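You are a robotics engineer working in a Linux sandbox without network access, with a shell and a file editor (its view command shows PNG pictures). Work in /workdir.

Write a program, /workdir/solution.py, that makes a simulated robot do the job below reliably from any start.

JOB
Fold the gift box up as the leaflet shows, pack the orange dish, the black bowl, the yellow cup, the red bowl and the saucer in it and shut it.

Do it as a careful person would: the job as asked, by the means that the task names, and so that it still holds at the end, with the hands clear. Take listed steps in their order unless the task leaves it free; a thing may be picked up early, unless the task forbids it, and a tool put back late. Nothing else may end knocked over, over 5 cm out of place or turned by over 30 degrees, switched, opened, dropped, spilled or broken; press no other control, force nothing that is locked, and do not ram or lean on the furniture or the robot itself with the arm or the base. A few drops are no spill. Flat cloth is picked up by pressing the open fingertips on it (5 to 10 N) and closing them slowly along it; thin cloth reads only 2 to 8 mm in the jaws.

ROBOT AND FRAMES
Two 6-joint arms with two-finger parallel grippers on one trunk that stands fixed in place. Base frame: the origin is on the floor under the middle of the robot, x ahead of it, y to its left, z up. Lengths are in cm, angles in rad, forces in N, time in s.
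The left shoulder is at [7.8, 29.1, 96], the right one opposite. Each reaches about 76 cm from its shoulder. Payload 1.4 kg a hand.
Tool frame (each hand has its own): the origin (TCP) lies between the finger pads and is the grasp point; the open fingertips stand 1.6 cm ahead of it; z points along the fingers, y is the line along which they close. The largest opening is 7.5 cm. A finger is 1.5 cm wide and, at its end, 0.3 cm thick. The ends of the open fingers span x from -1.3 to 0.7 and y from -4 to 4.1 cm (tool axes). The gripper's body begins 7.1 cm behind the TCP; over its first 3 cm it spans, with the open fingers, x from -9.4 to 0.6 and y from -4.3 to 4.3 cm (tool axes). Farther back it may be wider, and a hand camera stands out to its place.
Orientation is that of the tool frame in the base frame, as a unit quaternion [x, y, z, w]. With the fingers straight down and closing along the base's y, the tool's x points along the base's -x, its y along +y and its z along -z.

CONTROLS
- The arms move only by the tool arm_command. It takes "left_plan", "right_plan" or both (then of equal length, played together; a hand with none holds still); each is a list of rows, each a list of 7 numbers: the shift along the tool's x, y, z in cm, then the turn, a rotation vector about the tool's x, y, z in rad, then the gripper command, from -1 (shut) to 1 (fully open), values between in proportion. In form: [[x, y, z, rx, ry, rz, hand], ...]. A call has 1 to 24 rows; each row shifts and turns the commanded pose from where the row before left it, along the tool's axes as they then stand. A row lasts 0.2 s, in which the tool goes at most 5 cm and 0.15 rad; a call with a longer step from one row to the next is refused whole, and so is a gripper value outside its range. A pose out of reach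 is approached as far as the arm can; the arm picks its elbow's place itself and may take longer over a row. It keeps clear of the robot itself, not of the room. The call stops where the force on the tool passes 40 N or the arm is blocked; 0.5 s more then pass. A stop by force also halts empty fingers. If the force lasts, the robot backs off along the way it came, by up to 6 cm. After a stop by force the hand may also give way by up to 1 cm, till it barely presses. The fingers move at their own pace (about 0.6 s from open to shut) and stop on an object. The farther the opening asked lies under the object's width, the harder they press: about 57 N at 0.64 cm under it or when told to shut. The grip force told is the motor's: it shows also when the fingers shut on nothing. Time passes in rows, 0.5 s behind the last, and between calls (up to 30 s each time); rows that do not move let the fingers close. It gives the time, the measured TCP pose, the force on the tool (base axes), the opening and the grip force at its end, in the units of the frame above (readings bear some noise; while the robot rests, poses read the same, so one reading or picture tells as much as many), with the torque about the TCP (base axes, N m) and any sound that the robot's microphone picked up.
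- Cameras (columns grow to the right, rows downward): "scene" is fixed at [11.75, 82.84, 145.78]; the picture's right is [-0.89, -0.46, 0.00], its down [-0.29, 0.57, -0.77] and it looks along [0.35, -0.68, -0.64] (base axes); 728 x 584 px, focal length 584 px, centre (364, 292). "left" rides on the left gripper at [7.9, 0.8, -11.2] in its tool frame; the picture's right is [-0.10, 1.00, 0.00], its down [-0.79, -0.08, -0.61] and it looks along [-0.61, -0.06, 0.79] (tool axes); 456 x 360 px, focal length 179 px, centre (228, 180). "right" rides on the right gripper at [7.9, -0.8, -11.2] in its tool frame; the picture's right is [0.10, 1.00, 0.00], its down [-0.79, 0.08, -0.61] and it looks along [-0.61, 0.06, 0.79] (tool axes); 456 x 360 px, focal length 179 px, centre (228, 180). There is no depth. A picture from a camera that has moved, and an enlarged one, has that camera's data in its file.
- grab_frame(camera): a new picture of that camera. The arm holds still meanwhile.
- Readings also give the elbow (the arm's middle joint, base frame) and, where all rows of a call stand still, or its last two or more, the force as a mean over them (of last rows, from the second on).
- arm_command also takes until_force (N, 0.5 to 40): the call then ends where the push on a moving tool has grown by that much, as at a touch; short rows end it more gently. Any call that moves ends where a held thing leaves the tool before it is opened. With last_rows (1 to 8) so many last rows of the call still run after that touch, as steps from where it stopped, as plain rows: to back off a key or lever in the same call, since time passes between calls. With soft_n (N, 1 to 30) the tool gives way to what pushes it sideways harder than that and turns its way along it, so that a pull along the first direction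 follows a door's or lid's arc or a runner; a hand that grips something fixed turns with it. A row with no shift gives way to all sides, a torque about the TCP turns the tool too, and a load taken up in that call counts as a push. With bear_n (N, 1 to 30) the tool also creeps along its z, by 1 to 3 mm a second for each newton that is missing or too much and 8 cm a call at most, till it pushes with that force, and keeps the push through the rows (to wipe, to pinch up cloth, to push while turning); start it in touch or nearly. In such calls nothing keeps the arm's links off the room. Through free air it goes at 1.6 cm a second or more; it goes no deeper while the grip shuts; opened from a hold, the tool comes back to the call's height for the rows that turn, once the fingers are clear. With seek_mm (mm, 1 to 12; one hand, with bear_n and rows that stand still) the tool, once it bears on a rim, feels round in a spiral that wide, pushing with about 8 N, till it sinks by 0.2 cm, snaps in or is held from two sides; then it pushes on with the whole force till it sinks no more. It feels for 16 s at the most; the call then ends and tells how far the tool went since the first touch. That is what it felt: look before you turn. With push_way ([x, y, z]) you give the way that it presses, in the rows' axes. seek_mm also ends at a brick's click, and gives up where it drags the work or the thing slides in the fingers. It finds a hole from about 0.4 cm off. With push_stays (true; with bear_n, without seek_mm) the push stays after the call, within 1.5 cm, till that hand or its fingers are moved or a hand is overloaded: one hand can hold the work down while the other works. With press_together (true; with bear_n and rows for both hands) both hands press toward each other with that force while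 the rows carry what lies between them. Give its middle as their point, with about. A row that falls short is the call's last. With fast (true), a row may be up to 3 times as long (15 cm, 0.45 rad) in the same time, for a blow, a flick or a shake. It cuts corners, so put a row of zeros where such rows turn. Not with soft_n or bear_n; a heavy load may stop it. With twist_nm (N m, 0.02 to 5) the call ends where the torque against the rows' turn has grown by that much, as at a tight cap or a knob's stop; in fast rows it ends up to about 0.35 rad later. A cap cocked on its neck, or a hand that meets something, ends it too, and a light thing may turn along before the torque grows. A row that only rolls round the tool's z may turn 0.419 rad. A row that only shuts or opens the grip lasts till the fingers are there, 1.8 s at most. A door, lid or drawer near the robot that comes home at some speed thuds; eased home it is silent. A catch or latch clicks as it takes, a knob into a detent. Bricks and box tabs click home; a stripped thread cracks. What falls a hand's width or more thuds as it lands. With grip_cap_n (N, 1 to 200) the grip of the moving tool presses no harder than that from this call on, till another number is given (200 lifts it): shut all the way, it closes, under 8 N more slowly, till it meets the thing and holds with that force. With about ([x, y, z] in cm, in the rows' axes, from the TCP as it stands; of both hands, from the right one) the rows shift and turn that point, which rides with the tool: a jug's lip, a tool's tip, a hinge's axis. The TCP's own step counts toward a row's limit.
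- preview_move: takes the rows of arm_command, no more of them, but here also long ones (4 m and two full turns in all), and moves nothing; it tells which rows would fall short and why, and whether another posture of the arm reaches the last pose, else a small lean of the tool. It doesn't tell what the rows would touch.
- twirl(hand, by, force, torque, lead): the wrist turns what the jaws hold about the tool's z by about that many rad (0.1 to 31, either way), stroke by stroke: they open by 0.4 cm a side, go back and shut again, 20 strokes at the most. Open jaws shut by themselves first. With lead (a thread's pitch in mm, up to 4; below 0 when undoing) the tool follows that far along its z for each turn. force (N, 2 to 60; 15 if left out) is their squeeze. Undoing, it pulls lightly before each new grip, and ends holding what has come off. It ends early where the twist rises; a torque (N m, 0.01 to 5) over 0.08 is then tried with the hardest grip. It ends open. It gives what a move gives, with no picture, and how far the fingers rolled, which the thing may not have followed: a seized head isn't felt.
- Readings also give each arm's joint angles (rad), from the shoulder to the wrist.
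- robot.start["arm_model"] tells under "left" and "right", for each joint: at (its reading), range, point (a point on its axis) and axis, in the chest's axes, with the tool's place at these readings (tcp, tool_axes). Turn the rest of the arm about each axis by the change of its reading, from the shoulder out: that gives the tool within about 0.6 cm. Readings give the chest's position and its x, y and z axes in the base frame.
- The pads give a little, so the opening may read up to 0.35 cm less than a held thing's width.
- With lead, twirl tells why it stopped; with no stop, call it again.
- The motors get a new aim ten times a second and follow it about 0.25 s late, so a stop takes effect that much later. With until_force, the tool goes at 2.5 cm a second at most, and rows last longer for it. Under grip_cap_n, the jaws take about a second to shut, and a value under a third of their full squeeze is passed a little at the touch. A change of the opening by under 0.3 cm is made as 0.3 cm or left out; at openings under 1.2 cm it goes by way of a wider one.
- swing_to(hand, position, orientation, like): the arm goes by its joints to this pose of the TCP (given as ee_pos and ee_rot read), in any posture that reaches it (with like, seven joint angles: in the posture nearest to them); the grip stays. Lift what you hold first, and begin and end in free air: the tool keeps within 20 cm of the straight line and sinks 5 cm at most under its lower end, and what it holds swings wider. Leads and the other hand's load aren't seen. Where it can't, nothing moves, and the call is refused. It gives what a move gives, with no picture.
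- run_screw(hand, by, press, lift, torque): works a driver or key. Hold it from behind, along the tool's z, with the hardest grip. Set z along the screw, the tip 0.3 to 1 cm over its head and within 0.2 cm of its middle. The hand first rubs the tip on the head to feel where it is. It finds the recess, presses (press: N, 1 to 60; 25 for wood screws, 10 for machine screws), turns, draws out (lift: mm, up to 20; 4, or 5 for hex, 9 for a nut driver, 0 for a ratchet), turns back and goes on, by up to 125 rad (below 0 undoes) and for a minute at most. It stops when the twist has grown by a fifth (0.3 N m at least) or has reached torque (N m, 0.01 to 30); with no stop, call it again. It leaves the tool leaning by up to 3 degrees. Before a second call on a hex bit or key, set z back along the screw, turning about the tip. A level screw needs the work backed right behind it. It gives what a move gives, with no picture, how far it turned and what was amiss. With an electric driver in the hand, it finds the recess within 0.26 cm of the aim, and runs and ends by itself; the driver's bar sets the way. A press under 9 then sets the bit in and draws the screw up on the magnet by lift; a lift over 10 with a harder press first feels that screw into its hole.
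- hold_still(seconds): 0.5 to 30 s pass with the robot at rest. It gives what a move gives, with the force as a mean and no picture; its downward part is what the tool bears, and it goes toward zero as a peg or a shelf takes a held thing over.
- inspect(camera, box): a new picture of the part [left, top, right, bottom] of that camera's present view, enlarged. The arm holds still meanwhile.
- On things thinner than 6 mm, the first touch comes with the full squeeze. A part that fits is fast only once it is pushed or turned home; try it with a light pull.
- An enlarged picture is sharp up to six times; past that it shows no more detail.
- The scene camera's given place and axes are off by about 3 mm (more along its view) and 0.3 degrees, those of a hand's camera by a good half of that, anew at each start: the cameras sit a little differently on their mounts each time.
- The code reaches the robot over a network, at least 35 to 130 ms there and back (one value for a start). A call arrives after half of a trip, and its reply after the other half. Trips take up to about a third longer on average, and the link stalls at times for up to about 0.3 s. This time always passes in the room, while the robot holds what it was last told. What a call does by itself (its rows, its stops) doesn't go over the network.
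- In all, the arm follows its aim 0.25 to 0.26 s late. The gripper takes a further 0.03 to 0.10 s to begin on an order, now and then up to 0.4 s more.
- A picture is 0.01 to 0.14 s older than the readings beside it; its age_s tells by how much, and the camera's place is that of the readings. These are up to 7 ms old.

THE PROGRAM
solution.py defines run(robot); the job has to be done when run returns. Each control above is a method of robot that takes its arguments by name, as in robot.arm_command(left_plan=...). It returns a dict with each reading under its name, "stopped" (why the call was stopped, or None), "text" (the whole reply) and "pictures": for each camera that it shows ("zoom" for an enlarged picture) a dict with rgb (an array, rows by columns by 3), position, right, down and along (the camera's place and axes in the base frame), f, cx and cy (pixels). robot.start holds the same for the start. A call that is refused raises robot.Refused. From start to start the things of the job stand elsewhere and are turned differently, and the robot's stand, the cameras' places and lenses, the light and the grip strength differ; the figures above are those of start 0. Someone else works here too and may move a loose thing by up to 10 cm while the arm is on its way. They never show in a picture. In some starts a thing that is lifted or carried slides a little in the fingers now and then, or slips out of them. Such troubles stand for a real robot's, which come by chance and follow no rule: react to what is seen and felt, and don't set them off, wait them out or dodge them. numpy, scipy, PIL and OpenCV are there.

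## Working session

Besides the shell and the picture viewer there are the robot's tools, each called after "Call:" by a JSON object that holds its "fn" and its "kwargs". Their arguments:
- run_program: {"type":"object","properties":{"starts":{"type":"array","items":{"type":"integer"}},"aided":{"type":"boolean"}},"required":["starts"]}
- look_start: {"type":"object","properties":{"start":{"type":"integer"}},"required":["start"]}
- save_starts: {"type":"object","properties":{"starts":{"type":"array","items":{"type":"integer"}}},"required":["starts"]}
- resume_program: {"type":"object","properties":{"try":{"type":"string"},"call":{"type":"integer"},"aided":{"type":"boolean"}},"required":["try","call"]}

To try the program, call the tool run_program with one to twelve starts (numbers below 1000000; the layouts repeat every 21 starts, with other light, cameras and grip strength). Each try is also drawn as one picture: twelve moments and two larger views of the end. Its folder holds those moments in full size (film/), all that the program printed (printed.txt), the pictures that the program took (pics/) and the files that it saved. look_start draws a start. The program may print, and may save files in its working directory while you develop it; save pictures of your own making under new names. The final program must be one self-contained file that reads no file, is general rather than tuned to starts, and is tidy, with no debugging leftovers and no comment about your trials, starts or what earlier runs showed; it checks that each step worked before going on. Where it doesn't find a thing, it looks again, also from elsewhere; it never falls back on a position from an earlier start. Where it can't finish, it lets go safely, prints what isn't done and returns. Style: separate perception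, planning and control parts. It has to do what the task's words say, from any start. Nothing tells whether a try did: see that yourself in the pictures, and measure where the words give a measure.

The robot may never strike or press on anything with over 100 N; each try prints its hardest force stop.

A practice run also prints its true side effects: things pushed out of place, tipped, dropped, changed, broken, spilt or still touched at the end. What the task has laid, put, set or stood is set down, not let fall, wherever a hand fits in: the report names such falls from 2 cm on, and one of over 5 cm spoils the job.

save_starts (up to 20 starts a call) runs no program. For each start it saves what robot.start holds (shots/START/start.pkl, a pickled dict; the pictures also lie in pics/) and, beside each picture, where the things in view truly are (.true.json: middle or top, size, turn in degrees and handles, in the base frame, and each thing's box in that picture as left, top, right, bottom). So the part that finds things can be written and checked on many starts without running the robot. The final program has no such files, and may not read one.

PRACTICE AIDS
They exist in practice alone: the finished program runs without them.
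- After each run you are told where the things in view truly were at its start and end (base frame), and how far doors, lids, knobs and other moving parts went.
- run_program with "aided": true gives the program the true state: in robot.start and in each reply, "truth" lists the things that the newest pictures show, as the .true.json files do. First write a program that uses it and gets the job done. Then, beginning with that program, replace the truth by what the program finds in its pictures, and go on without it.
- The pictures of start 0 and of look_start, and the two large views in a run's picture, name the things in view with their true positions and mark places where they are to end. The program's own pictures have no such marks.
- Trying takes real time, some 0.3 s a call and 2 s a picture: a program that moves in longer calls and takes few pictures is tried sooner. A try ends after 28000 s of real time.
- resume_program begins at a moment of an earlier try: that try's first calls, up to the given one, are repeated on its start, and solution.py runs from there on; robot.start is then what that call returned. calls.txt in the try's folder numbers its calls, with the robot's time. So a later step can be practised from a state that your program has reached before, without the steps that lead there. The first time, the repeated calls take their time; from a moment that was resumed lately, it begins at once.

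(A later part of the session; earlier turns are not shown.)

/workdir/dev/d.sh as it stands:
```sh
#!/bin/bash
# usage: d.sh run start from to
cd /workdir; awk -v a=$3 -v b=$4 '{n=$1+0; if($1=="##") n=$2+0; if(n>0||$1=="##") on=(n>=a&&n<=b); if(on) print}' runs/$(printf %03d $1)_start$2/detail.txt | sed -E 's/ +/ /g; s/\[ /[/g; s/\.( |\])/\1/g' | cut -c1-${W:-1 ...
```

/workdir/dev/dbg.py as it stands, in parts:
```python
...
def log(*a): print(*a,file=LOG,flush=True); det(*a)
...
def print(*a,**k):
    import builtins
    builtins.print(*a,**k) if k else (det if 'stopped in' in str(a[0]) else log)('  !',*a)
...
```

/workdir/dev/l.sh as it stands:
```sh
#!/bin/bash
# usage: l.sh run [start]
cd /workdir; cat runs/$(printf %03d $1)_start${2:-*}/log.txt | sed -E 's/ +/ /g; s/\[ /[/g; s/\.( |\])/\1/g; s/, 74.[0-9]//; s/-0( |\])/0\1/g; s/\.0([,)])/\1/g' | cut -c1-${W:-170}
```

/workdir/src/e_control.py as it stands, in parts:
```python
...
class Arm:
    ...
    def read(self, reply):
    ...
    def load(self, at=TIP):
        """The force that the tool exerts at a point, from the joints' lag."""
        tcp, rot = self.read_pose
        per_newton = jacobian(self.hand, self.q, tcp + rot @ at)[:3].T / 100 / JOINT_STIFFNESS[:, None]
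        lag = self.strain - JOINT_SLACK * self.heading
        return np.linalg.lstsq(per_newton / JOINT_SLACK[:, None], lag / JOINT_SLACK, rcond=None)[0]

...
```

```bash
cd /workdir; cat src/d_plan2.py; cat dev/dbg.py
```

```text
# ======================================================================================
# Planning: reach, clearance, routes and the place of the box
# ======================================================================================
# A margin is positive when all is well; one unit is about a centimetre or a tenth of a radian.

HAND_PLANES = [np.unique(ConvexHull(part).equations.round(5), axis=0) for part in hand_hulls(0.0)[4:]]
PLATFORM_FRONT, PLATFORM_TOP = 16.3, 89.0
BENT_ELBOW = 0.68
AMPLE = 1.5


def strain(margin):
    """What a short margin costs."""
    return np.where(margin > 0, np.maximum(0, AMPLE - margin) ** 2 / AMPLE, math.inf)


def raised_points(box, touched=()):
    """Points of the card and the contents that stand above the table, and which of them lie on certain panels."""
    points = np.vstack([card_points(box)] + [box.point(spot) + DISHES[name].points for name, spot in box.contents.items()])
    gripped = np.zeros(len(points), bool)
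    gripped[:len(CARD_PANEL)] = np.isin(CARD_PANEL, [NAMES.index(name) for name in touched])
    raised = points[:, 2] > TABLE + 0.6
    return points[raised], gripped[raised]


def hand_margin(goal, points, gripped):
    """Clearance of the hand from the table and from points, of which some may be between the jaws."""
    local = (points - goal.tcp) @ goal.rot
    from_finger = np.column_stack([local[:, 0], np.abs(local[:, 1]) - goal.opening / 2, local[:, 2]])[~gripped]
    margin = AMPLE
    for k, planes in enumerate(HAND_PLANES):
        near = from_finger if k < 4 else local
        if len(near):
            margin = min(margin, (near @ planes[:, :3].T + planes[:, 3]).max(1).min() - (0.1 if k < 3 else 0.5))
    for k, hull in enumerate(hand_hulls(goal.opening)):
        if k not in (0, 4):
            margin = min(margin, (hull @ goal.rot[2]).min() + goal.tcp[2] - TABLE - (0.4 if k in (1, 5) else 1.0))
    return margin


def posture_margin(q):
    return np.minimum(10 * joint_margin(q) - 1, np.nan_to_num(10 * (q[..., 2] - BENT_ELBOW), nan=-9))


def balls_gap(first, second):
    """The least gap between two sets of balls, for any leading axes."""
    (a, radii), (b, other_radii) = first, second
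    squares = dot(a, a)[..., None] + dot(b, b)[..., None, :] - 2 * a @ b.swapaxes(-1, -2)
    return (np.sqrt(np.maximum(squares, 0)) - radii[:, None] - other_radii).min((-1, -2))


def platform_margin(balls):
    centres, radii = balls
    beyond = np.maximum(centres[..., [0, 2]] - vec(PLATFORM_FRONT, PLATFORM_TOP), 0)
    return (np.linalg.norm(beyond, axis=-1) - radii)[..., :-4].min(-1) - 1.5


def place_rotations(places):
    out, side = arm_plane(places[:, 2])
    return np.stack([out, side, 0 * out + UP], -1)


def at_places(points, places):
    """Points of a box that stands at the origin, for each of many places (rows of x, y and yaw)."""
    return points @ place_rotations(places).swapaxes(1, 2) + (places * vec(1, 1, 0))[:, None]


def path_between(start, end):
    count = np.linalg.norm((end - start) * vec(1, 1, 20)) + 1
    return start + steps(0, 1, 1 / count)[:, None] * (end - start)


class Way:
    """One hand and one style for a task, with the goals for a box that stands at the origin."""

    def __init__(self, hand, style, goals, support, cost, tall):
        self.hand, self.style, self.support, self.cost, self.tall = hand, style, np.array(support), cost, tall
        self.opening = max(goal.opening for goal in goals)
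        self.tcps, self.rots, self.points, self.forces, self.moments = (
            np.array([getattr(goal, key) for goal in goals]) for key in ("tcp", "rot", "point", "force", "moment"))


class Planner:
    DRAG_COST, PARK_COST, RETRY_COST, CLOSED = 1.5, 1.5, 0.6, 30.0
    GRID = np.stack(np.meshgrid(np.arange(26, 57, 3), np.arange(-24, 13, 4), np.arange(-40, 41, 10) * DEG,
                                indexing="ij"), -1)

    def __init__(self, room):
        self.room = room
        self.maps = {}
        self.attempts, self.tried = Counter(), Counter()    # of tasks, and of their ways
        self.here = Counter()                               # of tasks since the box was last moved

    # ---- One task ----

    def room_margin(self, balls):
        centres, radii = balls
        return np.minimum(platform_margin(balls), (self.room.leaflet_distance(centres) - radii).min(-1) - 0.5)

    def in_the_way(self, balls, names):
        """For each dish, whether an arm comes too near it; the last axes of the balls are goal, ball and place."""
        centres, radii = balls
        return [(self.room.dish_distance(name, centres) - radii).min((-1, -2)) < 0.8 for name in names]

    def ways(self, task, box, shapes, shifts=()):
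        """The ways in which a hand keeps clear of the box itself, the least awkward first."""
        box = box.placed(0, 0, 0)
        clouds = [raised_points(shape.placed(0, 0, 0), task.touched) for shape in shapes]
        points = clouds[0][0]
        tall = cKDTree(points) if len(clouds) == 1 and (points[:, 2] > TABLE + 10).any() else None
        ways = []
        for style in task.styles(box):
            goals = task.goals(box, style)
            margin = task.brush + min(hand_margin(goal, *cloud) for goal, cloud in zip(itertools.cycle(goals), clouds))
            cost = task.awkwardness(style) + strain(margin)
            if margin > 0:
                support = task.support(box, style)
                for shifted in (box.placed(*shift) for shift in shifts):
                    goals, support = goals + task.goals(shifted, style), support + task.support(shifted, style)
                ways += [Way(hand, style, goals, support, cost + self.RETRY_COST * self.tried[str(task), hand, str(style)], tall)
                         for hand in task.hands]
        return sorted(ways, key=lambda way: way.cost)

    def note(self, task):
        """Should a task be needed again, other ways and places than those it has had are the better."""
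        self.attempts[str(task)] += 1
        if isinstance(task, (Drag, Slide)):
            self.here.clear()
        else:
            self.here[str(task)] += 1
            self.tried[str(task), task.way.hand, str(task.way.style)] += 1

    def rate(self, way, places, index, dishes=()):
        """Of the places with some indices, those where a way is open; its cost and the arm's balls there.

        The balls are those of the arm as it lies and as it is commanded.
        """
        rots = place_rotations(places[index])
        q = inverse(way.hand, at_places(way.tcps, places[index]), rots[:, None] @ way.rots)
        margin = np.minimum(posture_margin(q).min(1),
                            self.room.table_margin(at_places(way.support, places[index])).min(1) * 2 - 2)
        index, rots, q, margin = (array[margin > 0] for array in (index, rots, q, margin))
        if len(index) == 0:
            return index, margin, None
        lag = give(way.hand, q, at_places(way.points, places[index]), way.forces @ rots.swapaxes(1, 2),
                   way.moments @ rots.swapaxes(1, 2))
        lying, commanded = (arm_balls(way.hand, posture, way.opening) for posture in (q, q + lag))
        margins = [10 * joint_margin(q + lag), 20 * (0.28 - np.linalg.norm(lag[..., 3:], axis=-1)),
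                   self.room_margin(lying), platform_margin(commanded)]
        if way.tall:
            local = (lying[0][..., -10:, :] - (places[index] * vec(1, 1, 0))[:, None, None]) @ rots[:, None]
            margins.append((way.tall.query(local, distance_upper_bound=10)[0] - lying[1][-10:]).min(-1))
        cost = way.cost + strain(np.minimum(margin, np.min(margins, (0, 2))))
        cost = cost + self.PARK_COST * 2 * sum(self.in_the_way(lying, dishes))
        return index, cost, (np.concatenate([lying[0], commanded[0]], 2), np.tile(lying[1], 2))

    def best(self, task, box, places, depth, dishes=()):
        """For each place the least cost of a task, with the worker's and the holder's way.

        Holders are sought for that many of each hand's best ways.
        """
        shapes, everywhere = task.shapes(box), np.arange(len(places))
        costs = {hand: np.full((len(places), depth), math.inf) for hand in HANDS}
        workers = {hand: np.full((len(places), depth), None) for hand in HANDS}
        centres = {}
        for way in self.ways(task, box, shapes, task.shifts):
            known = costs[way.hand]
            index, cost, balls = self.rate(way, places, everywhere[known.max(1) > way.cost], dishes)
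            better = cost < known[index].max(1)
            if better.any():
                slots = index[better], known[index[better]].argmax(1)
                centres.setdefault(way.hand, np.zeros((*known.shape, *balls[0].shape[1:])))[slots] = balls[0][better]
                known[slots], workers[way.hand][slots] = cost[better], way
        total, chosen = np.full(len(places), math.inf), np.full((len(places), 2), None)

        def offer(index, cost, hand, holder):
            better = cost.min(1) < total[index]
            index, slots = index[better], cost[better].argmin(1)
            total[index], chosen[index, 0], chosen[index, 1] = cost[better].min(1), workers[hand][index, slots], holder

        if not task.holding:
            for hand in HANDS:
                offer(everywhere, costs[hand], hand, None)
        for holder in self.ways(task.holding, box, shapes, task.shifts) if task.holding else ():
            hand = OTHER[holder.hand]
            index, cost, balls = self.rate(holder, places, everywhere[costs[hand].min(1) + holder.cost < total], dishes)
            if len(index):
                gaps = balls_gap((centres[hand][index], balls[1]), (balls[0][:, None], balls[1])).min(-1)
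                offer(index, costs[hand][index] + cost[:, None] + strain(gaps / 2 - 1.2), hand, holder)
        return total, chosen

    def choose(self, task, box):
        """Gives a task its best way where the box stands; returns the cost."""
        cost, chosen = self.best(task, box, box.place[None], 12 if task.holding else 1, list(self.room.dishes))
        task.way, task.holder = chosen[0]
        return cost[0]

    def by_grip(self, task, box):
        """The best cost and way of grasping a dish, for each hand and grip."""
        others, found = [name for name in self.room.dishes if name != task.name], {}
        for way in self.ways(task, box, task.shapes(box)):
            key = way.hand, task.grip(way.style)
            if way.cost < found.get(key, [math.inf])[0]:
                cost = self.rate(way, box.place[None], np.arange(1), others)[1].min(initial=math.inf)
                if cost < found.get(key, [math.inf])[0]:
                    found[key] = cost, way
        return found

    def choose_transfer(self, task, box):
        """Gives a task that moves a dish its best ways of taking it and of putting it down; returns the cost."""
        takes = self.by_grip(task.taking(box, self.room.dishes[task.name]), box)
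        puts = self.by_grip(task, box)
        options = [(takes[key][0] + puts[key][0], takes[key][1], puts[key][1]) for key in takes if key in puts]
        cost, task.taken, task.way = min(options, key=lambda row: row[0], default=(math.inf, None, None))
        return cost

    def parking(self, name, box, path=()):
        """The task of putting a dish within easy reach, clear of the box where it is and where it will go."""
        card = at_places(card_points(box.placed(0, 0, 0))[::3], np.array([box.place, *path]))
        spots = level_grid(vec(45, 0, TABLE), (24, 66), 2.0).reshape(-1, 3)
        clearance = cKDTree(card.reshape(-1, 3)[:, :2]).query(spots[:, :2])[0] - DISHES[name].radius
        margins = [clearance - 3, self.room.table_margin(spots) - 4.5, self.room.leaflet_distance(spots) - 9,
                   np.linalg.norm(spots - self.room.dishes[name], axis=1) - 5]
        margins += [self.room.dish_distance(other, spots) - 6.5 for other in self.room.dishes if other != name]
        chosen = []
        for hand in HANDS:
            merit = (np.minimum(clearance, 14) - 0.3 * np.abs(np.linalg.norm((spots - arm_base(hand))[:, :2], axis=1) - 42)
                     - 0.06 * np.linalg.norm(spots - self.room.dishes[name], axis=1))
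            merit[np.min(margins, 0) < 0] = -math.inf
            for _ in range(2):
                if merit.max() > -math.inf:
                    chosen.append(spots[merit.argmax()])
                    merit[np.linalg.norm(spots - chosen[-1], axis=1) < 8] = -math.inf
        for kind in (Park, Draw):
            task = kind(name, [box.local(spot) for spot in chosen])
            if self.choose_transfer(task, box) < math.inf:
                return task
        raise Failed(f"the {name} can't be moved")

    # ---- The whole job ----

    def remaining(self, box):
        """The tasks that are left, each with the box as it should be by then."""
        tasks = []
        while task := next_task(box, self.attempts):
            if isinstance(task, Pack) and task.name in self.room.dishes:
                task.hands = [min(HANDS, key=lambda hand: np.linalg.norm(self.room.dishes[task.name] - arm_base(hand)))]
            tasks.append((task, box))
            box = task.outcome(box)
        return tasks

    def standing_room(self, box, places):
        """Where the box has its floor on the table and is clear of the leaflet and the robot."""
        floor = np.column_stack([PANELS["floor"].outline, [TABLE] * 4])
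        card = at_places(card_points(box.placed(0, 0, 0))[::5], places)
        return ((self.room.table_margin(at_places(floor, places)).min(1) > 0.8)
                & (self.room.leaflet_distance(card).min(1) > 1.5) & (card[..., 0].min(1) > PLATFORM_FRONT + 1))

    def cost_map(self, task, box, anew=False):
        """A task's cost at each place of the grid, with a share of the cost round it, as the box may slide."""
        key = str(task), tuple(task.hands)
        if anew or key not in self.maps:
            places = self.GRID.reshape(-1, 3)
            cost, free = np.full(len(places), self.CLOSED), self.standing_room(box, places)
            cost[free] = np.minimum(self.best(task, box, places[free], 2 if task.holding else 1)[0], self.CLOSED)
            around = uniform_filter(np.minimum(cost, cost.min() + 5).reshape(self.GRID.shape[:3]), 3, mode="nearest")
            self.maps[key] = cost + 0.3 * np.maximum(0, around.ravel() - cost)
        return self.maps[key]

    def swept_dishes(self, box, path):
        """The dishes that the box would meet on a path, or that its raised lid would keep the hands from."""
        card = at_places(card_points(box.placed(0, 0, 0))[::2], path[::-2])
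        berth = np.full(card.shape[:2], 2.5)
        berth[0, card[0, :, 2] > TABLE + 8] = 9.0
        return [name for name in self.room.dishes if (self.room.dish_distance(name, card * vec(1, 1, 0)) < berth).any()]

    def dragging(self, box, path):
        """The cost and the task of taking the box along a path of places."""
        task = Slide() if box.locked else Drag()
        task.path = path
        task.shifts = (path[[len(path) // 2, -1]] - box.place) @ box.rot
        return self.choose(task, box), task

    def relocation(self, box, tasks, cost_here):
        """The task of moving the box, if the rest of the job is the easier for it."""
        places, later = self.GRID.reshape(-1, 3), 0.0
        for task, shape in tasks[:0:-1]:
            later = later + self.cost_map(task, shape)
            later = np.minimum(later, later.min() + self.DRAG_COST + 1)
        apart = np.linalg.norm((places - box.place) * vec(1, 1, 20), axis=1)
        now = self.cost_map(*tasks[0], anew=cost_here > 2.5)
        failures = self.here[str(tasks[0][0])]
        best_total, best = min(cost_here + failures, self.CLOSED + 5) + (later + 0 * apart)[apart.argmin()], None
        totals = np.where((apart > 2 + failures) & (now < self.CLOSED), now + later + self.DRAG_COST + 0.04 * apart, math.inf)
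        options = []
        for k in np.argsort(totals)[:120]:
            path = path_between(box.place, places[k])
            if totals[k] < best_total and self.standing_room(box, path[len(path) // 2:]).all():
                options.append((totals[k] + self.PARK_COST * len(self.swept_dishes(box, path)), path))
        for total, path in sorted(options, key=lambda row: row[0])[:20]:
            if total + 0.5 < best_total:
                cost, task = self.dragging(box, path)
                if total + cost / 2 < best_total:
                    best_total, best = total + cost / 2, task
        return best

    def plan(self, box):
        """The next task with its ways: one of the job's, or moving the box or a dish to make room for it."""
        tasks = self.remaining(box)
        if not tasks:
            return None
        task = tasks[0][0]
        cost = self.choose(task, box)
        drag = self.relocation(box, tasks, cost)
        if drag:
            for name in self.swept_dishes(box, drag.path):
                return self.parking(name, box, drag.path)
            task = drag
        elif cost == math.inf:
            raise Failed(f"no hand can {task}")
        elif isinstance(task, Pack):
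            return task if self.choose_transfer(task, box) < cost + 4 else self.parking(task.name, box)
        elif isinstance(task, Lift):
            for name in self.swept_dishes(Push().outcome(box), box.place[None]):
                return self.parking(name, box)
        for way in filter(None, (task.way, task.holder)):
            balls = self.rate(way, box.place[None], np.arange(1))[2]
            lying = balls[0][:, :, :len(balls[1]) // 2], balls[1][:len(balls[1]) // 2]
            for name, near in zip(self.room.dishes, self.in_the_way(lying, self.room.dishes)):
                if near[0]:
                    return self.parking(name, box, drag.path if drag else ())
        return task

    # ---- Routes and lookouts ----

    def clearance(self, hand, opening, box, other_balls, held=None):
        """A function that tells how clear of everything an arm is in its postures."""
        tree = cKDTree(np.vstack([raised_points(box)[0], box.point((0, 0, 0))]))

        def margins(q):
            centres, radii = balls = arm_balls(hand, q, opening)
            distances = [centres[..., 2] - TABLE, tree.query(centres, distance_upper_bound=15)[0]]
            distances += [self.room.dish_distance(name, centres) for name in self.room.dishes if name != held]
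            return np.min([self.room_margin(balls), (np.min(distances, 0) - radii).min(-1),
                           balls_gap(balls, other_balls) - 2], 0)

        return margins

    def route(self, hand, start, end, margins):
        """Goals that take a hand from one posture to another, clear of everything."""
        def lifted(q, height):
            tcp, rot = forward(hand, q)
            raised = inverse(hand, tcp + height * UP, rot)
            return raised if posture_margin(raised) > -0.5 else q - vec(0, height / 50, 0, 0, 0, 0)

        if joint_margin(end) < -0.05:
            raise Setback(f"the {hand} hand's goal is out of reach")
        generator = np.random.default_rng(0)
        ends = np.minimum(margins(np.array([start, end])), 2.5) - 0.3
        for attempt in range(600):
            height = (0, 4, 8, 14, 20)[attempt % 5]
            vias = [start, lifted(start, height), lifted(end, height), end]
            if attempt >= 5:
                via = (vias[1] + vias[2]) / 2 + generator.normal(size=6) * min(0.6, 0.1 + attempt / 300)
                if posture_margin(via) < 0:
                    continue
                vias.insert(2, via)
            path = np.array([a + part * (b - a) for a, b in zip(vias, vias[1:])
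                             for part in steps(0, 1, 0.07 / (np.abs((b - a) * vec(1, 1, 1, 0.6, 0.6, 0.6)).max() + 1e-6))])
            tcps, rots = forward(hand, path)
            wanted = np.min([ends[k] + 0.3 * np.linalg.norm(tcps - forward(hand, q)[0], axis=1)
                             for k, q in enumerate((start, end))], 0)
            if (margins(path) >= np.minimum(wanted, 2.5)).all():
                return [Goal(tcp + rot @ TIP, rot) for tcp, rot in zip(tcps, rots)]
        raise Setback(f"no clear route for the {hand} hand")

    def lookout(self, hand, target, bearing, margins):
        """A goal from which the hand's camera sees a point, if it can from a bearing off the arm's own."""
        own = math.atan2(*(target - arm_base(hand))[1::-1])
        for distance, part, lean in itertools.product((33, 40, 48), (1, 0.5, 0), vec(0, 15, -15, 30, 45) * DEG):
            rot = rz(own + part * bearing) @ ry(-lean) @ DOWN
            goal = Goal(target, rot, CAMERA_PLACE + distance * CLEAR_SIGHT, FULL_OPENING)
            q = inverse(hand, goal.tcp, rot)
            if posture_margin(q) > 0.5 and margins(q) > 3:
                return goal.but(point=goal.tcp + rot @ TIP, at=TIP)
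        return None

import pickle, traceback, base64, time, json, zlib, sys, types
np.set_printoptions(precision=2, suppress=True, linewidth=200)
LOG=open('log.txt','w'); DET=open('detail.txt','w')
def det(*a): print(*a,file=DET,flush=True)
def log(*a): print(*a,file=LOG,flush=True); det(*a)
D=math.degrees; RAD=math.radians
def overlay(box,view):
    z=2 if view.rgb.shape[1]<500 else 1.25
    im=cv2.resize(view.rgb,None,fx=z,fy=z,interpolation=cv2.INTER_CUBIC).copy()
    index,points,across,miss,w=match_rims(box,view,3)
    for p,m,ww in zip(view.project(points)[0],miss,w):
        cv2.circle(im,tuple(((p+.5)*z*4).astype(int).tolist()),5,(0,255,0) if ww>.2 and abs(m)<1.5*(1 if z==2 else 2) else (255,0,0),-1,cv2.LINE_AA,2)
    return im
class Spy:
    def __init__(s,robot,n): s.r=robot; s.n=n; s.start=robot.start; s.Refused=robot.Refused; s.truth={}; s.fresh={}; s.t=0; s.upd(robot.start)
    def upd(s,r):
        if r.get('truth'):
            s.fresh={t['name']:t for t in r['truth']}; s.truth.update(s.fresh)
        s.t=r.get('t',s.t)
    def __getattr__(s,name):
        def f(**k):
            s.n+=1
            r=getattr(s.r,name)(**k); s.upd(r)
            if r.get('stopped'): (det if 'left the tool' in r['stopped'] else log)('  ',s.n,'STOP',r['stopped'][11:62])
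            for l in r['text'].split('\n'):
                if any(w in l for w in('click','heard','short','thud')) and name!='preview_move': log('  ',s.n,'TXT',l.replace('out of reach, approached as far as the arm can','SHORT')[:130])
            return r
        return f
def tname(n): return 'gift box '+n.replace('near','left').replace('far','right').replace('wing','lid wing').replace('flap','lid flap')
def short(n): return 'Fw' if n=='far wing' else ''.join(w[0] for w in n.split()) if ' ' in n else n
def state_line(rig,names=None,truth=None):
    b=rig.box; T=truth or rig.robot.fresh; t=T.get('gift box'); out=[]
    for n in NAMES[1:]:
        now=T.get(tname(n),{}).get('now'); a=D(b.angles[n])
        if (names is None and abs(a)>3 and not 83<a<93) or n in (names or ()) or (now is not None and abs(now-a)>(5 if names is None else 7) and n not in('wall top','inner wall')):
            out.append(f"{short(n)} {a:.0f}"+(f"±{D(rig.belief.spread(n)):.0f}" if rig.belief.spread(n)>.04 else '')+(f"/{now:.0f}" if now is not None else ''))
    return f"{b.x:.0f},{b.y:.0f},{D(b.yaw):.0f}"+(f"(e{math.hypot(t['centre'][0]-b.x,t['centre'][1]-b.y):.1f})"+(f" tilt{t['tilt']}" if t['tilt']>2 else '') if t else '')+' '+' '.join(out)
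def show(rig,hand,goal):
    a=rig.arms[hand]; b=rig.box; at=goal.at
    det(f"   {rig.robot.n} {hand[0]} at",b.local(a.point(at)).round(1),'goal',b.local(goal.point).round(1),'drot',np.degrees(b.rot.T@rotvec_of(a.pose()[1]@goal.rot.T)).round(),'F',(b.rot.T@a.load(at)).round(),'o',a.opening,a.squeeze,rig.devs[hand].split(']')[1])
def freeze(job):
    r=job.rig.robot; job.rig.robot=None; pic=job.rig.scene_picture; job.rig.scene_picture={**pic,'rgb':np.zeros_like(pic['rgb'])}
    try: return pickle.dumps((r.n,r.truth,job))
    finally: job.rig.robot=r; job.rig.scene_picture=pic
_m=sys.modules.setdefault('sol',types.ModuleType('sol'))
for _k,_v in list(globals().items()):
    if isinstance(_v,type) and _v.__module__==Job.__module__: setattr(_m,_k,_v)
for _k,_v in vars(_m).items():
    if isinstance(_v,type): _v.__module__='sol'
def mark(job,tag=''):
    open(f's{job.rig.robot.n}.pkl','wb').write(zlib.compress(freeze(job)))
    if tag: log('MARK',job.rig.robot.n,tag)
def tfold(rig,n): return RAD(rig.robot.truth[tname(n)]['now'])
_update=Belief.update
def update(self,view,*a,**k):
    rig=JOB.rig; before=(self.mean.copy(),self.cov.copy()); ok=_update(self,view,*a,**k); f=self.last_fit
    d={k:v for k,v in vars(view).items() if k not in('log','rgb')}
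    open(f'v{rig.robot.n:04d}.pkl','wb').write(zlib.compress(pickle.dumps((before,d,cv2.imencode('.png',view.rgb)[1],rig.robot.fresh,self.mean,self.locked,self.contents))))
    det(f" {rig.robot.n} {'look' if ok else 'NOFIT'} {'scene' if view.rgb.shape[1]>500 else 'hand'} sh{f.share:.2f}/{f.matched}/{f.surprise:.0f}",state_line(rig))
    if not ok: NOFIT.append(rig.robot.n)
    cv2.imwrite(f'o{rig.robot.n:04d}.jpg',overlay(rig.box,view)[...,::-1],[1,85])
    return ok
NOFIT=[]
Belief.update=update
_spot=Packing.spot_dish
def spot(self,hand,name,around,half):
    view=self.rig.view(hand); centre,score=find_dish(view,colour_kinds(view),DISHES[name],around,(half,half)); t=self.rig.robot.fresh.get(name)
    det(f' {self.rig.robot.n} spot {name} {score:.2f}',centre.round(1),t and (t['centre'],t.get('tilt')))
    im=cv2.resize(view.rgb,None,fx=2,fy=2,interpolation=cv2.INTER_CUBIC)
    for p in view.project(centre+DISHES[name].points)[0]: cv2.circle(im,tuple(((p+.5)*8).astype(int).tolist()),5,(0,255,0),-1,cv2.LINE_AA,2)
    cv2.imwrite(f'o{self.rig.robot.n:04d}.jpg',im[...,::-1],[1,85])
    return centre if score>0.45 else None
Packing.spot_dish=spot
_move=Rig.move
def move(self,goals,speed=10.0,free=False,**k):
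    _move(self,goals,speed,free,**k)
    if not free:
        for h in goals: show(self,h,goals[h][-1])
Rig.move=move
_play=Rig.play
def play(self,plans,**k):
    n0=self.robot.n; ends={h:self.arms[h].aim_pose for h in plans}
    def dev(h,pose): a=self.arms[h]; return f"{h[0]} dev {(pose[0]-a.read_pose[0]).round(1)} {np.linalg.norm(pose[0]-a.read_pose[0]):.1f} {np.linalg.norm(rotvec_of(pose[1]@a.read_pose[1].T)):.2f} W{np.linalg.norm(a.wrench[:3]):.0f}"
    try: _play(self,plans,**k)
    except Setback as e:
        if 'stopped in row' in str(e) and 'left the' not in str(e):
            row=int(str(e).split()[3])+24*(self.robot.n-n0-1)
            for h,rows in plans.items():
                t,R=ends[h]
                for r in rows[row:][::-1]: R=R@turn(r[3:6]).T; t=t-R@vec(*r[:3])
                log('     ',dev(h,(t,R)),row,len(rows))
        raise
    self.devs={h:dev(h,ends[h]) for h in plans}
Rig.play=play
def print(*a,**k):
    import builtins
    builtins.print(*a,**k) if k else (det if 'stopped in' in str(a[0]) else log)('  !',*a)
_carry_out=Job.carry_out
def carry_out(self,task):
    r=self.rig.robot; mark(self); w=task.way; n,t=r.n,r.t; NOFIT.clear()
    head=f"{n} {type(task).__name__} {short(task.name)} {w.hand[0]}({','.join(f'{x:.1f}' for x in w.style if np.ndim(x)==0)})"
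    det('##',head,task.holder and task.holder.style)
    try: _carry_out(self,task)
    finally:
        extra=''
        if task.name in DISHES:
            c=self.room.dishes.get(task.name); T=r.truth.get(task.name)
            extra=f" at {None if c is None else self.box.local(c).round(1)} want {np.round(w.style[0][:2],1)}"+(f" true {self.box.local(T['centre']).round(1)} tilt {T.get('tilt')}" if T else '')
        if isinstance(task,(Drag,Slide)): extra=f"want {(task.path[-1]*vec(1,1,57.3)).round()} yaw/{r.fresh.get('gift box',{}).get('yaw')}"
        names=FRONT if isinstance(task,(Raise,Break,Seat)) else ['back wall','lid'] if isinstance(task,(Lift,Push)) else [task.name]
        log(head,f'{r.t-t:.0f}s',state_line(self.rig,names),extra,f'nofit{sorted(set(NOFIT))}' if NOFIT else '')
Job.carry_out=carry_out
def peek(job,tag,hand,names=('front wall','wall top','inner wall'),cams=('scene',)):
    f={}
    for c in (*cams,hand): job.rig.call('grab_frame',camera=c); f.update(job.rig.robot.fresh)
    a=job.arms[hand]; b=job.box; t=f.get('gift box',{})
    log(f"  {job.rig.robot.n} t{job.rig.robot.t:.0f} {tag}",' '.join(f"{short(n)} {f[tname(n)]['now']:.0f}" for n in names if tname(n) in f),t.get('centre'),t.get('yaw'),t.get('tilt'),f"S{a.squeeze:.0f} o{a.opening:.2f}",b.local(a.point(a.goal.at)).round(1),b.local(a.goal.point).round(1),(b.rot.T@a.load(a.goal.at)).round())
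def main(job): job.work()
def run(robot):
    global JOB
    t0=time.time()
    try:
        if STATE:
            n,truth,JOB=pickle.loads(zlib.decompress(base64.b64decode(STATE))); JOB.rig.robot=Spy(robot,n); JOB.rig.robot.truth=truth
        else:
            JOB=Job(Spy(robot,0)); JOB.survey(); log('begin',state_line(JOB.rig),list(JOB.room.dishes))
        main(JOB)
    except Exception: log(traceback.format_exc()[-500:])
    log(f'end {JOB.rig.robot.n} t{JOB.rig.robot.t:.0f} wall {time.time()-t0:.0f}')
_learn=Arm.learn_sag
def learn(self):
    lag=self.aim-self.q-JOINT_SLACK*self.heading
    if abs(lag).max()>0.04: det(f'  {JOB.rig.robot.n} RESYNC' if abs(lag).max()>=0.05 else f'  {JOB.rig.robot.n} bigsag',self.hand[0],(lag*1000).round())
    _learn(self)
Arm.learn_sag=learn
```

```bash
cd /workdir; grep -h -A2 "STOP" runs/07[0-5]_*/log.txt | grep -v '^--' | grep -E "STOP|dev" | cut -c1-110 | tail -24; echo; cat runs/07[0-5]_*/detail.txt | grep -E " at .* goal " | awk '{n=NF; print $(n-2), $(n-1), $n}' | sort -n | tail -25 | tr '\n' ';'; echo; grep -h "blocked" runs/075_*/calls.txt | head -3; cat tmp/ed.py
```

```text
   132 STOP row 24 (right hand): the arm was blocked (hand on s
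      r dev [-10.4  -3.2  -7.7] 13.3 0.43 W1 24 24
   8 STOP row 7 (left hand): the force on the tool passed its
      l dev [-0.7 -0.2 -0.7] 1.0 0.03 W3 7 7
   107 STOP row 4 (left hand): the force on the tool passed its
      l dev [-0.4  2.3 -4.1] 4.7 0.10 W5 4 4
   389 STOP row 5 (left hand): the force on the tool passed its
      l dev [-1.1  0.8 -0.7] 1.6 0.07 W2 5 8
   106 STOP row 24 (left hand): the arm was blocked (hand on so
      l dev [-9.1  4.6 -9.4] 13.9 0.43 W2 24 24
   129 STOP row 24 (left hand): the arm was blocked (hand on so
      l dev [-9.6  4.2 -7.8] 13.1 0.42 W2 24 24
   303 STOP row 8 (left hand): the force on the tool passed its
      l dev [-2.4  0.3 -2. ] 3.1 0.09 W0 8 8
   145 STOP row 24 (right hand): the arm was blocked (hand on s
      r dev [-10.4  -3.6  -8.1] 13.7 0.45 W3 24 25
   160 STOP row 5 (left hand): the force on the tool passed its
      l dev [-4.6  2.5 -7.2] 8.9 0.21 W9 5 8
   70 STOP row 16 (right hand): the arm was blocked (hand on s
      r dev [-9.7 -4.3 -8. ] 13.3 0.41 W2 16 16
   81 STOP row 16 (right hand): the arm was blocked (hand on s
      r dev [-10.   -3.5  -7.2] 12.8 0.41 W4 16 16
   204 STOP row 4 (left hand): the force on the tool passed its
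      l dev [-3.1  0.7 -4.7] 5.7 0.13 W5 4 6

10.5 0.34 W20;10.6 0.26 W20;10.7 0.29 W24;10.7 0.29 W27;10.7 0.32 W23;10.7 0.34 W15;10.8 0.27 W20;10.8 0.32 W21;10.9 0.28 W20;10.9 0.33 W15;11.0 0.33 W16;11.0 0.37 W16;11.1 0.28 W19;11.1 0.29 W21;11.1 0.37 W20;11.2 0.34 W23;11.2 0.36 W18;11.2 0.36 W19;11.3 0.33 W16;11.5 0.34 W18;11.6 0.37 W18;11.6 0.38 W17;11.7 0.36 W19;11.8 0.36 W19;11.8 0.38 W17;
def sub(path, old, new, count=1):
    p='/workdir/src/'+path; s=open(p).read()
    assert s.count(old)>=1, ('missing', path, old[:60])
    assert count!=1 or s.count(old)==1, ('many', path, old[:60])
    open(p,'w').write(s.replace(old,new))
def between(path, first, last, new):
    """replace from the start of `first` up to (not including) `last`"""
    p='/workdir/src/'+path; s=open(p).read()
    assert s.count(first)==1, ('first', s.count(first), first[:60])
    i=s.index(first); j=s.index(last,i+len(first)) if last else len(s)
    open(p,'w').write(s[:i]+new+s[j:])
```

```bash
cd /workdir; for s in 10 11 4; do echo "== $s"; W=130 dev/l.sh 75 $s; done
```

```text
== 10
begin 40,-16,5(e0.2) ['orange dish', 'black bowl', 'yellow cup', 'red bowl', 'saucer']
0 Prise ns r(0,1,0,0.8) 60s 39,-16,5(e0.3) ns 18±3/18 
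13 Bend ns r(0,-1,0) 30s 39,-16,5(e0.3) ns 65/64 
23 Prise iw r(0,1,0,0.8) 30s 39,-16,5(e0.3) iw 15±2/16 
36 Prise fs r(0,1,0,0.8) 32s 39,-16,5(e0.1) fs 16±2/16 
52 Bend fs r(0,1,0) 21s 39,-16,4(e0.1) fs 62/62 
61 Drag box r(2.1) 31s 40,-5,1(e0.5) want [41 -4 0] yaw/1.0 
77 Flatten fs r(0,1,0,0.5) 47s 39,-5,-2(e0.3) fs 79/82 nofit[88, 91, 94]
 106 STOP row 24 (left hand): the arm was blocked (hand on so
 l dev [-9.1 4.6 -9.4] 13.9 0.43 W2 24 24
98 Flatten fs l(0,-1,0,0.6) 21s 39,-5,-2(e0.8) fs 79/120 
108 Drag box r(2.1) 23s 41,-4,-2(e0.4) want [41 -4 0] yaw/-2.0 
 129 STOP row 24 (left hand): the arm was blocked (hand on so
 l dev [-9.6 4.2 -7.8] 13.1 0.42 W2 24 24
121 Flatten fs l(-5.8,-1,0,0.5) 19s 41,-4,-2(e1.2) fs 79/113 
131 Drag box r(2.1) 21s 41,-4,0(e0.3) want [41 -4 0] yaw/0.0 
144 Flatten fs r(5.8,1,0,0.5) 47s 35,-3,-5(e0.3) fs 87±3/84 nofit[153, 156, 163]
165 Drag box r(2.1) 36s 41,-4,0(e0.3) want [41 -4 0] yaw/0.0 
180 Flatten ns l(0,1,0.3,0.5) 33s 41,-4,1(e0.1) ns 75/78 
195 Flatten ns r(0,-1,-0.3,0.5) 36s 44,-4,2(e0) ns 79/82 
211 Drag box r(2.1) 24s 38,-4,0(e0.2) want [38 -4 0] yaw/1.0 
224 Flatten ns r(0,-1,-0.2,0.5) 37s 39,-4,2(e0.1) ns 81/84 nofit[232]
240 Swing nfe r(0.7,1,1.6) 50s 39,-4,2(e0.3) nfe 86/85 
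260 Swing ffe r(-0.7,1,-1.2) 34s 39,-4,2(e0.3) ffe 93/86 
274 Swing nbe l(-0.7,-1,-1.4) 34s 39,-4,2(e0.2) nbe 85/85 ffe 92/85 
 303 STOP row 8 (left hand): the force on the tool passed its
 l dev [-2.4 0.3 -2 ] 3.1 0.09 W0 8 8
288 Park saucer l(0,0.7) 48s 39,-4,2(e0.2) at None want [28.1 48.7] true [11.6 38.7 0.8] tilt 0 
317 Park saucer l(0,0.7) 37s 39,-4,2(e0.2) at [27.2 48.5 0 ] want [28.3 48.6] true [27.8 48.2 0.8] tilt 0 
336 Drag box r(5.2) 29s 38,6,-5(e0.7) ffe 92/85 want [38 8 -10] yaw/-5.0 
349 Swing fbe l(0.7,-1,1.4) 36s 38,6,-5(e0.4) ffe 92/85 fbe 85/85 
365 Raise iw r(1.5,1,0) 29s 38,6,-5(e0.2) fw 45/43 wt 2±5/1 iw 19±4/22 
378 Drag box r(5.2) 33s 41,-3,-0(e0.3) want [41 -4 0] yaw/0.0 
394 Break iw r(1.5,1,0.2) 39s 41,-3,1(e0.4) fw 43/44 wt 21±6/49 iw 54±6/17 
410 Tuck iw r(0,1,0) 38s 41,-3,1(e0.3) fw 90±3/90 wt 78±3/72 iw 101±3/106 nofit[425]
 433 TXT heard: click, click
426 Seat iw r(0,-1,0) 27s 41,-3,1(e0.2) fw 90/89 wt 90/90 iw 90/89 nofit[429]
end 435 t998 wall 1155
== 11
begin 52,-9,19(e0.2) ['black bowl', 'yellow cup', 'red bowl', 'saucer']
3 Prise ns r(0,1,0,0.5) 48s 51,-9,19(e0.5) ns 10±2/9 
16 Prise ns r(-5.8,-1,0,0.5) 28s 52,-9,19(e0.2) ns 11/13 
30 Drag box r(2.1) 32s 50,-8,25(e0.3) want [50 -8 30] yaw/25.0 
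46 Prise ns l(5.8,1,0.3,0.8) 29s 50,-9,25(e0.3) ns 30/29 
58 Bend ns l(0,1,0.5) 20s 49,-8,26(e0.3) ns 62/65 
66 Prise iw r(1.5,1,0.2,0.8) 31s 49,-8,26(e0.3) iw 13/16 
78 Drag box r(2.1) 24s 46,-8,10(e0.4) want [44 -8 0] yaw/11.0 
91 Drag box r(2.1) 27s 45,-8,2(e0.5) want [44 -8 0] yaw/2.0 
106 Prise fs r(5.8,-1,0.2,0.8) 23s 44,-8,1(e0.4) fs -1±3/0 
117 Prise fs r(5.8,-1,0,0.8) 25s 44,-8,0(e0.5) fs 20±3/21 
128 Bend fs r(5.8,1,0.2) 27s 44,-8,0(e0.1) fs 64/64 
 145 STOP row 24 (right hand): the arm was blocked (hand on s
 r dev [-10.4 -3.6 -8.1] 13.7 0.45 W3 24 25
139 Flatten fs r(0,1,0,0.5) 14s 44,-8,0(e1.3) fs 64/100 
147 Flatten fs r(0,1,0,0.6) 35s 37,-7,-8(e0.4) fs 82/84 nofit[156, 159, 162]
166 Drag box r(2.1) 36s 46,-8,6(e0.6) want [47 -8 10] yaw/6.0 
181 Flatten ns r(0,-1,-0.5,0.5) 42s 46,-8,6(e0.3) ns 76/79 nofit[190, 195]
199 Flatten ns r(5.8,-1,-0.5,0.5) 28s 46,-8,5(e0.4) ns 82/84 nofit[206]
214 Swing nfe r(0.7,1,1.6) 40s 46,-8,5(e0.4) nfe 88/85 
231 Drag box r(2.1) 25s 44,-8,2(e0.5) want [44 -8 0] yaw/2.0 
245 Swing ffe r(-0.7,1,-1.2) 35s 45,-8,2(e0.5) ffe 93/86 
259 Swing nbe l(-0.7,-1,-1.6) 39s 44,-8,4(e0.4) nbe 88/86 
276 Drag box r(2.1) 26s 44,7,18(e0.5) ffe 92/85 want [44 8 20] yaw/18.0 
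289 Swing fbe l(0.7,-1,1.4) 38s 44,7,18(e0.5) fbe 86/85 
305 Raise iw r(1.5,1,0.3) 34s 44,7,17(e0.4) fw 45/48 wt 7±4/1 iw 24±5/23 
320 Break iw r(1.5,1,0.3) 37s 44,7,18(e0.5) fw 44/48 wt 22±6/57 iw 56±6/10 
335 Tuck iw r(0,1,0.2) 41s 44,7,18(e0.3) fw 51/52 wt 49±5/55 iw 62±5/58 
352 Tuck iw r(1.5,1,0.2) 37s 44,7,18(e0.4) fw 88/90 wt 78±3/78 iw 101±3/100 nofit[367]
end 367 t832 wall 955
== 4
begin 45,-3,-14(e0.3) ['orange dish', 'black bowl', 'yellow cup', 'red bowl', 'saucer']
0 Prise ns r(-5.8,-1,-0.2,0.8) 54s 45,-2,-14(e0.1) ns 9/4 
12 Drag box r(2.1) 28s 44,-4,-4(e0.2) want [44 -4 0] yaw/-4.0 
26 Prise ns r(-5.8,-1,-0.3,0.8) 37s 44,-4,-5(e0.3) ns 22/20 
41 Bend ns r(-5.8,-1,0) 21s 44,-3,-4(e0.1) ns 62/64 
50 Prise iw r(1.5,1,0,0.8) 27s 44,-4,-4(e0.4) iw 15/17 
 70 STOP row 16 (right hand): the arm was blocked (hand on s
 r dev [-9.7 -4.3 -8 ] 13.3 0.41 W2 16 16
61 Prise fs r(5.8,-1,0.2,0.8) 18s 44,-4,-4(e0.1) fs -0/0 
 81 STOP row 16 (right hand): the arm was blocked (hand on s
 r dev [-10 -3.5 -7.2] 12.8 0.41 W4 16 16
72 Prise fs r(5.8,1,0.3,0.8) 20s 44,-3,-4(e0.2) fs -1/2 
83 Drag box r(2.1) 26s 42,-4,-17(e0.2) want [41 -4 -20] yaw/-17.0 
98 Prise fs r(5.8,1,0,0.8) 32s 42,-4,-17(e0.3) fs 13±3/22 
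110 Drag box r(2.1) 28s 43,-4,-4(e0.2) want [44 -4 0] yaw/-4.0 
124 Bend fs r(5.8,1,0.2) 29s 42,-4,-2(e0.3) fs 62/64 
134 Flatten fs r(0,1,0,0.5) 32s 40,-3,-5(e0.1) fs 79/79 nofit[143, 146]
150 Flatten fs l(0,-1,0,0.5) 37s 38,-3,-7(e0.4) fs 81/84 nofit[159]
165 Park saucer l(0,0) 32s 38,-3,-7(e0.4) at [-1.8 52.8 0 ] want [-1.4 53.1] true [-1.6 52.9 0.8] tilt 0 
183 Drag box r(2.1) 28s 43,-4,-1(e0.3) want [44 -4 0] yaw/-1.0 
 204 STOP row 4 (left hand): the force on the tool passed its
 l dev [-3.1 0.7 -4.7] 5.7 0.13 W5 4 6
198 Flatten fs l(-5.8,-1,0,0.5) 14s 43,-4,-1(e0.2) fs 81/84 
206 Flatten ns r(0,-1,-0.3,0.5) 36s 44,-4,0(e0.3) ns 76/78 nofit[216]
224 Flatten ns r(0,-1,-0.5,0.5) 30s 45,-4,1(e0.2) ns 78/81 nofit[234]
240 Flatten ns r(5.8,-1,-0.5,0.5) 30s 47,-4,1(e0.2) ns 81/84 
255 Drag box r(2.1) 29s 44,-4,0(e0.2) want [44 -4 0] yaw/0.0 
270 Swing nfe r(0.7,1,1.6) 41s 44,-4,0(e0.1) nfe 88/86 
288 Drag box r(2.1) 27s 41,-4,-4(e0.2) want [41 -4 -10] yaw/-4.0 
302 Swing ffe r(-0.7,1,-1.2) 36s 42,-4,-4(e0.2) ffe 93/86 
316 Swing nbe l(-0.7,-1,-1.6) 42s 41,-4,-3(e0.1) nbe 88/86 
334 Drag box r(5.2) 28s 41,3,15(e0.1) want [41 4 20] yaw/15.0 
348 Swing fbe l(0.7,-1,1.4) 45s 41,3,15(e0.1) fbe 86/85 
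366 Raise iw r(1.5,1,0.3) 31s 41,3,15(e0.2) fw 47/48 wt 8±4/1 iw 24±5/24 
379 Break iw r(1.5,1,0.2) 36s 40,3,16(e0.1) fw 46/48 wt 55±5/55 iw 22±5/15 
395 Drag box r(5.2) 28s 44,-4,3(e0.4) want [44 -4 0] yaw/3.0 
408 Tuck iw r(0,1,0) 50s 44,-3,3(e0.1) fw 50/52 wt 38±5/55 iw 47±5/23 
427 Tuck iw r(-1.5,1,0) 40s 44,-3,3(e0.1) fw 89/90 wt 78±3/78 iw 101±3/100 nofit[442]
end 442 t1004 wall 1159
```

```bash
cd /workdir; grep -l "force on the tool" runs/07[0-5]_*/log.txt; grep -H "force on the tool" runs/07[0-5]_*/log.txt | cut -c1-60; ls runs/075_start4 | grep -v -E '^[osv][0-9]' ; sed -n '203,206p' runs/075_start4/calls.txt | cut -c1-300; grep -i -E "hardest|force stop" runs/075_start4/*.txt | head -3; W=150 dev/d.sh 75 4 198 205; W=150 dev/d.sh 75 10 296 304
```

```text
runs/070_start1/log.txt
runs/070_start10/log.txt
runs/071_start1/log.txt
runs/071_start10/log.txt
runs/071_start5/log.txt
runs/075_start10/log.txt
runs/075_start2/log.txt
runs/075_start4/log.txt
runs/070_start1/log.txt:   61 STOP row 2 (left hand): the fo
runs/070_start1/log.txt:   143 STOP row 5 (left hand): the f
runs/070_start10/log.txt:   68 STOP row 5 (right hand): the 
runs/070_start10/log.txt:   112 STOP row 4 (right hand): the
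runs/070_start10/log.txt:   191 STOP row 6 (left hand): the 
runs/071_start1/log.txt:   366 STOP row 5 (left hand): the f
runs/071_start1/log.txt:   389 STOP row 5 (left hand): the f
runs/071_start1/log.txt:   453 STOP row 5 (left hand): the f
runs/071_start10/log.txt:   148 STOP row 4 (left hand): the 
runs/071_start10/log.txt:   680 STOP row 5 (right hand): the
runs/071_start5/log.txt:   8 STOP row 7 (left hand): the for
runs/071_start5/log.txt:   107 STOP row 4 (left hand): the f
runs/071_start5/log.txt:   389 STOP row 5 (left hand): the f
runs/075_start10/log.txt:   303 STOP row 8 (left hand): the 
runs/075_start2/log.txt:   160 STOP row 5 (left hand): the f
runs/075_start4/log.txt:   204 STOP row 4 (left hand): the f
calls.txt
detail.txt
film
film.png
log.txt
pics
printed.txt
solution.py
203 470.4 s arm_command
204 471.8 s arm_command
205 475.3 s arm_command
206 475.4 s grab_frame
 198 look hand sh0.87/126/1 43,-4,-1(e0.3) iw 17/17 ns 62 fs 81
## 198 Flatten fs l(-5.8,-1.0,0.0,0.5) None
 201 look hand sh0.87/135/1 43,-4,-1(e0.2) iw 17 ns 62/62 fs 81/84
 204 STOP row 4 (left hand): the force on the tool passed its
 l dev [-3.1 0.7 -4.7] 5.7 0.13 W5 4 6
 ! flatten the far side: stopped in row 4 (left hand): the force on the tool passed its limit at 40 N (the readings are from after the stop); the comm
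198 Flatten fs l(-5.8,-1.0,0.0,0.5) 14s 43,-4,-1(e0.2) fs 81/84 
 296 l at [10.2 39 1.1] goal [11 39.1 1.4] drot [1 2 0] F [-1 -0 -1] o 7.5 0.0 2.6 0.09 W7
 297 spot saucer 0.37 [49.8 35.7 73.6] ([48.7, 35.3, 74.8], 0)
 298 l at [10.5 39.1 1 ] goal [11 39.1 1.1] drot [0 1 0] F [1 -0 0] o 7.5 0.1 1.1 0.04 W8
 299 l at [10.8 39.2 1 ] goal [11 39.1 1.1] drot [0 1 0] F [-0 -0 1] o 5.29 16.0 1.0 0.03 W4
 303 STOP row 8 (left hand): the force on the tool passed its
 l dev [-2.4 0.3 -2 ] 3.1 0.09 W0 8 8
```

```bash
cd /workdir; cat > tmp/tl.py <<'E'
import sys,glob,pickle,zlib,re,os
sys.path.insert(0,'/workdir')
class U(pickle.Unpickler):
    def find_class(s,m,n):
        try: return super().find_class(m,n)
        except Exception: return type(n,(),{})
import io
def tl(d,names,first=0,last=9999):
    heads={int(l.split()[0]):' '.join(l.split()[1:3]) for l in open(d+'/log.txt') if re.match(r'\d+ [A-Z]',l)}
    out=[];prev=None
    for f in sorted(glob.glob(d+'/v*.pkl')):
        n=int(os.path.basename(f)[1:5])
        if not first<=n<=last: continue
        T=U(io.BytesIO(zlib.decompress(open(f,'rb').read()))).load()[3]
        v=tuple(T.get('gift box '+k,{}).get('now') for k in names)
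        v=tuple(round(a) if a is not None else (prev[i] if prev else None) for i,a in enumerate(v))
        if v!=prev: out.append(f"{n}[{heads[max(k for k in heads if k<n or k==0)]}]{v}".replace(', ',','))
        prev=v
    print(d,' '.join(out))
if __name__=='__main__':
  for d in sys.argv[2:]: tl('runs/'+d,['left side','right side'],int(sys.argv[1]))
E
python3 tmp/tl.py 150 075_start10 075_start11 075_start4
```

```text
runs/075_start10 153[Flatten fs](62,141) 154[Flatten fs](62,142) 160[Flatten fs](62,110) 163[Flatten fs](62,84) 188[Flatten ns](135,84) 192[Flatten ns](116,84) 195[Flatten ns](78,84) 203[Flatten ns](140,84) 208[Flatten ns](112,84) 211[Flatten ns](82,84) 232[Flatten ns](140,84) 235[Flatten ns](142,84) 237[Flatten ns](137,84) 240[Flatten ns](84,84) 255[Swing nfe](80,84) 274[Swing ffe](80,81) 287[Swing nbe](81,81) 364[Swing fbe](81,79) 425[Tuck iw](81,88) 429[Seat iw](88,88) 435[Seat iw](89,89)
runs/075_start11 156[Flatten fs](63,139) 157[Flatten fs](63,140) 159[Flatten fs](63,141) 162[Flatten fs](63,142) 166[Flatten fs](63,84) 190[Flatten ns](136,84) 195[Flatten ns](134,84) 199[Flatten ns](79,84) 206[Flatten ns](139,84) 209[Flatten ns](141,84) 214[Flatten ns](84,84) 230[Swing nfe](82,84) 259[Swing ffe](82,81) 272[Swing nbe](84,81) 301[Swing fbe](84,78) 320[Raise iw](83,78) 335[Break iw](84,78)
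runs/075_start4 150[Flatten fs](62,79) 157[Flatten fs](62,140) 159[Flatten fs](62,142) 162[Flatten fs](62,137) 165[Flatten fs](62,84) 216[Flatten ns](134,83) 219[Flatten ns](135,83) 221[Flatten ns](132,83) 224[Flatten ns](78,83) 232[Flatten ns](137,83) 237[Flatten ns](136,83) 240[Flatten ns](81,83) 247[Flatten ns](140,83) 249[Flatten ns](141,83) 252[Flatten ns](114,83) 255[Flatten ns](84,83) 283[Swing nfe](82,83) 316[Swing ffe](82,81) 330[Swing nbe](83,81) 362[Swing fbe](83,78)
```

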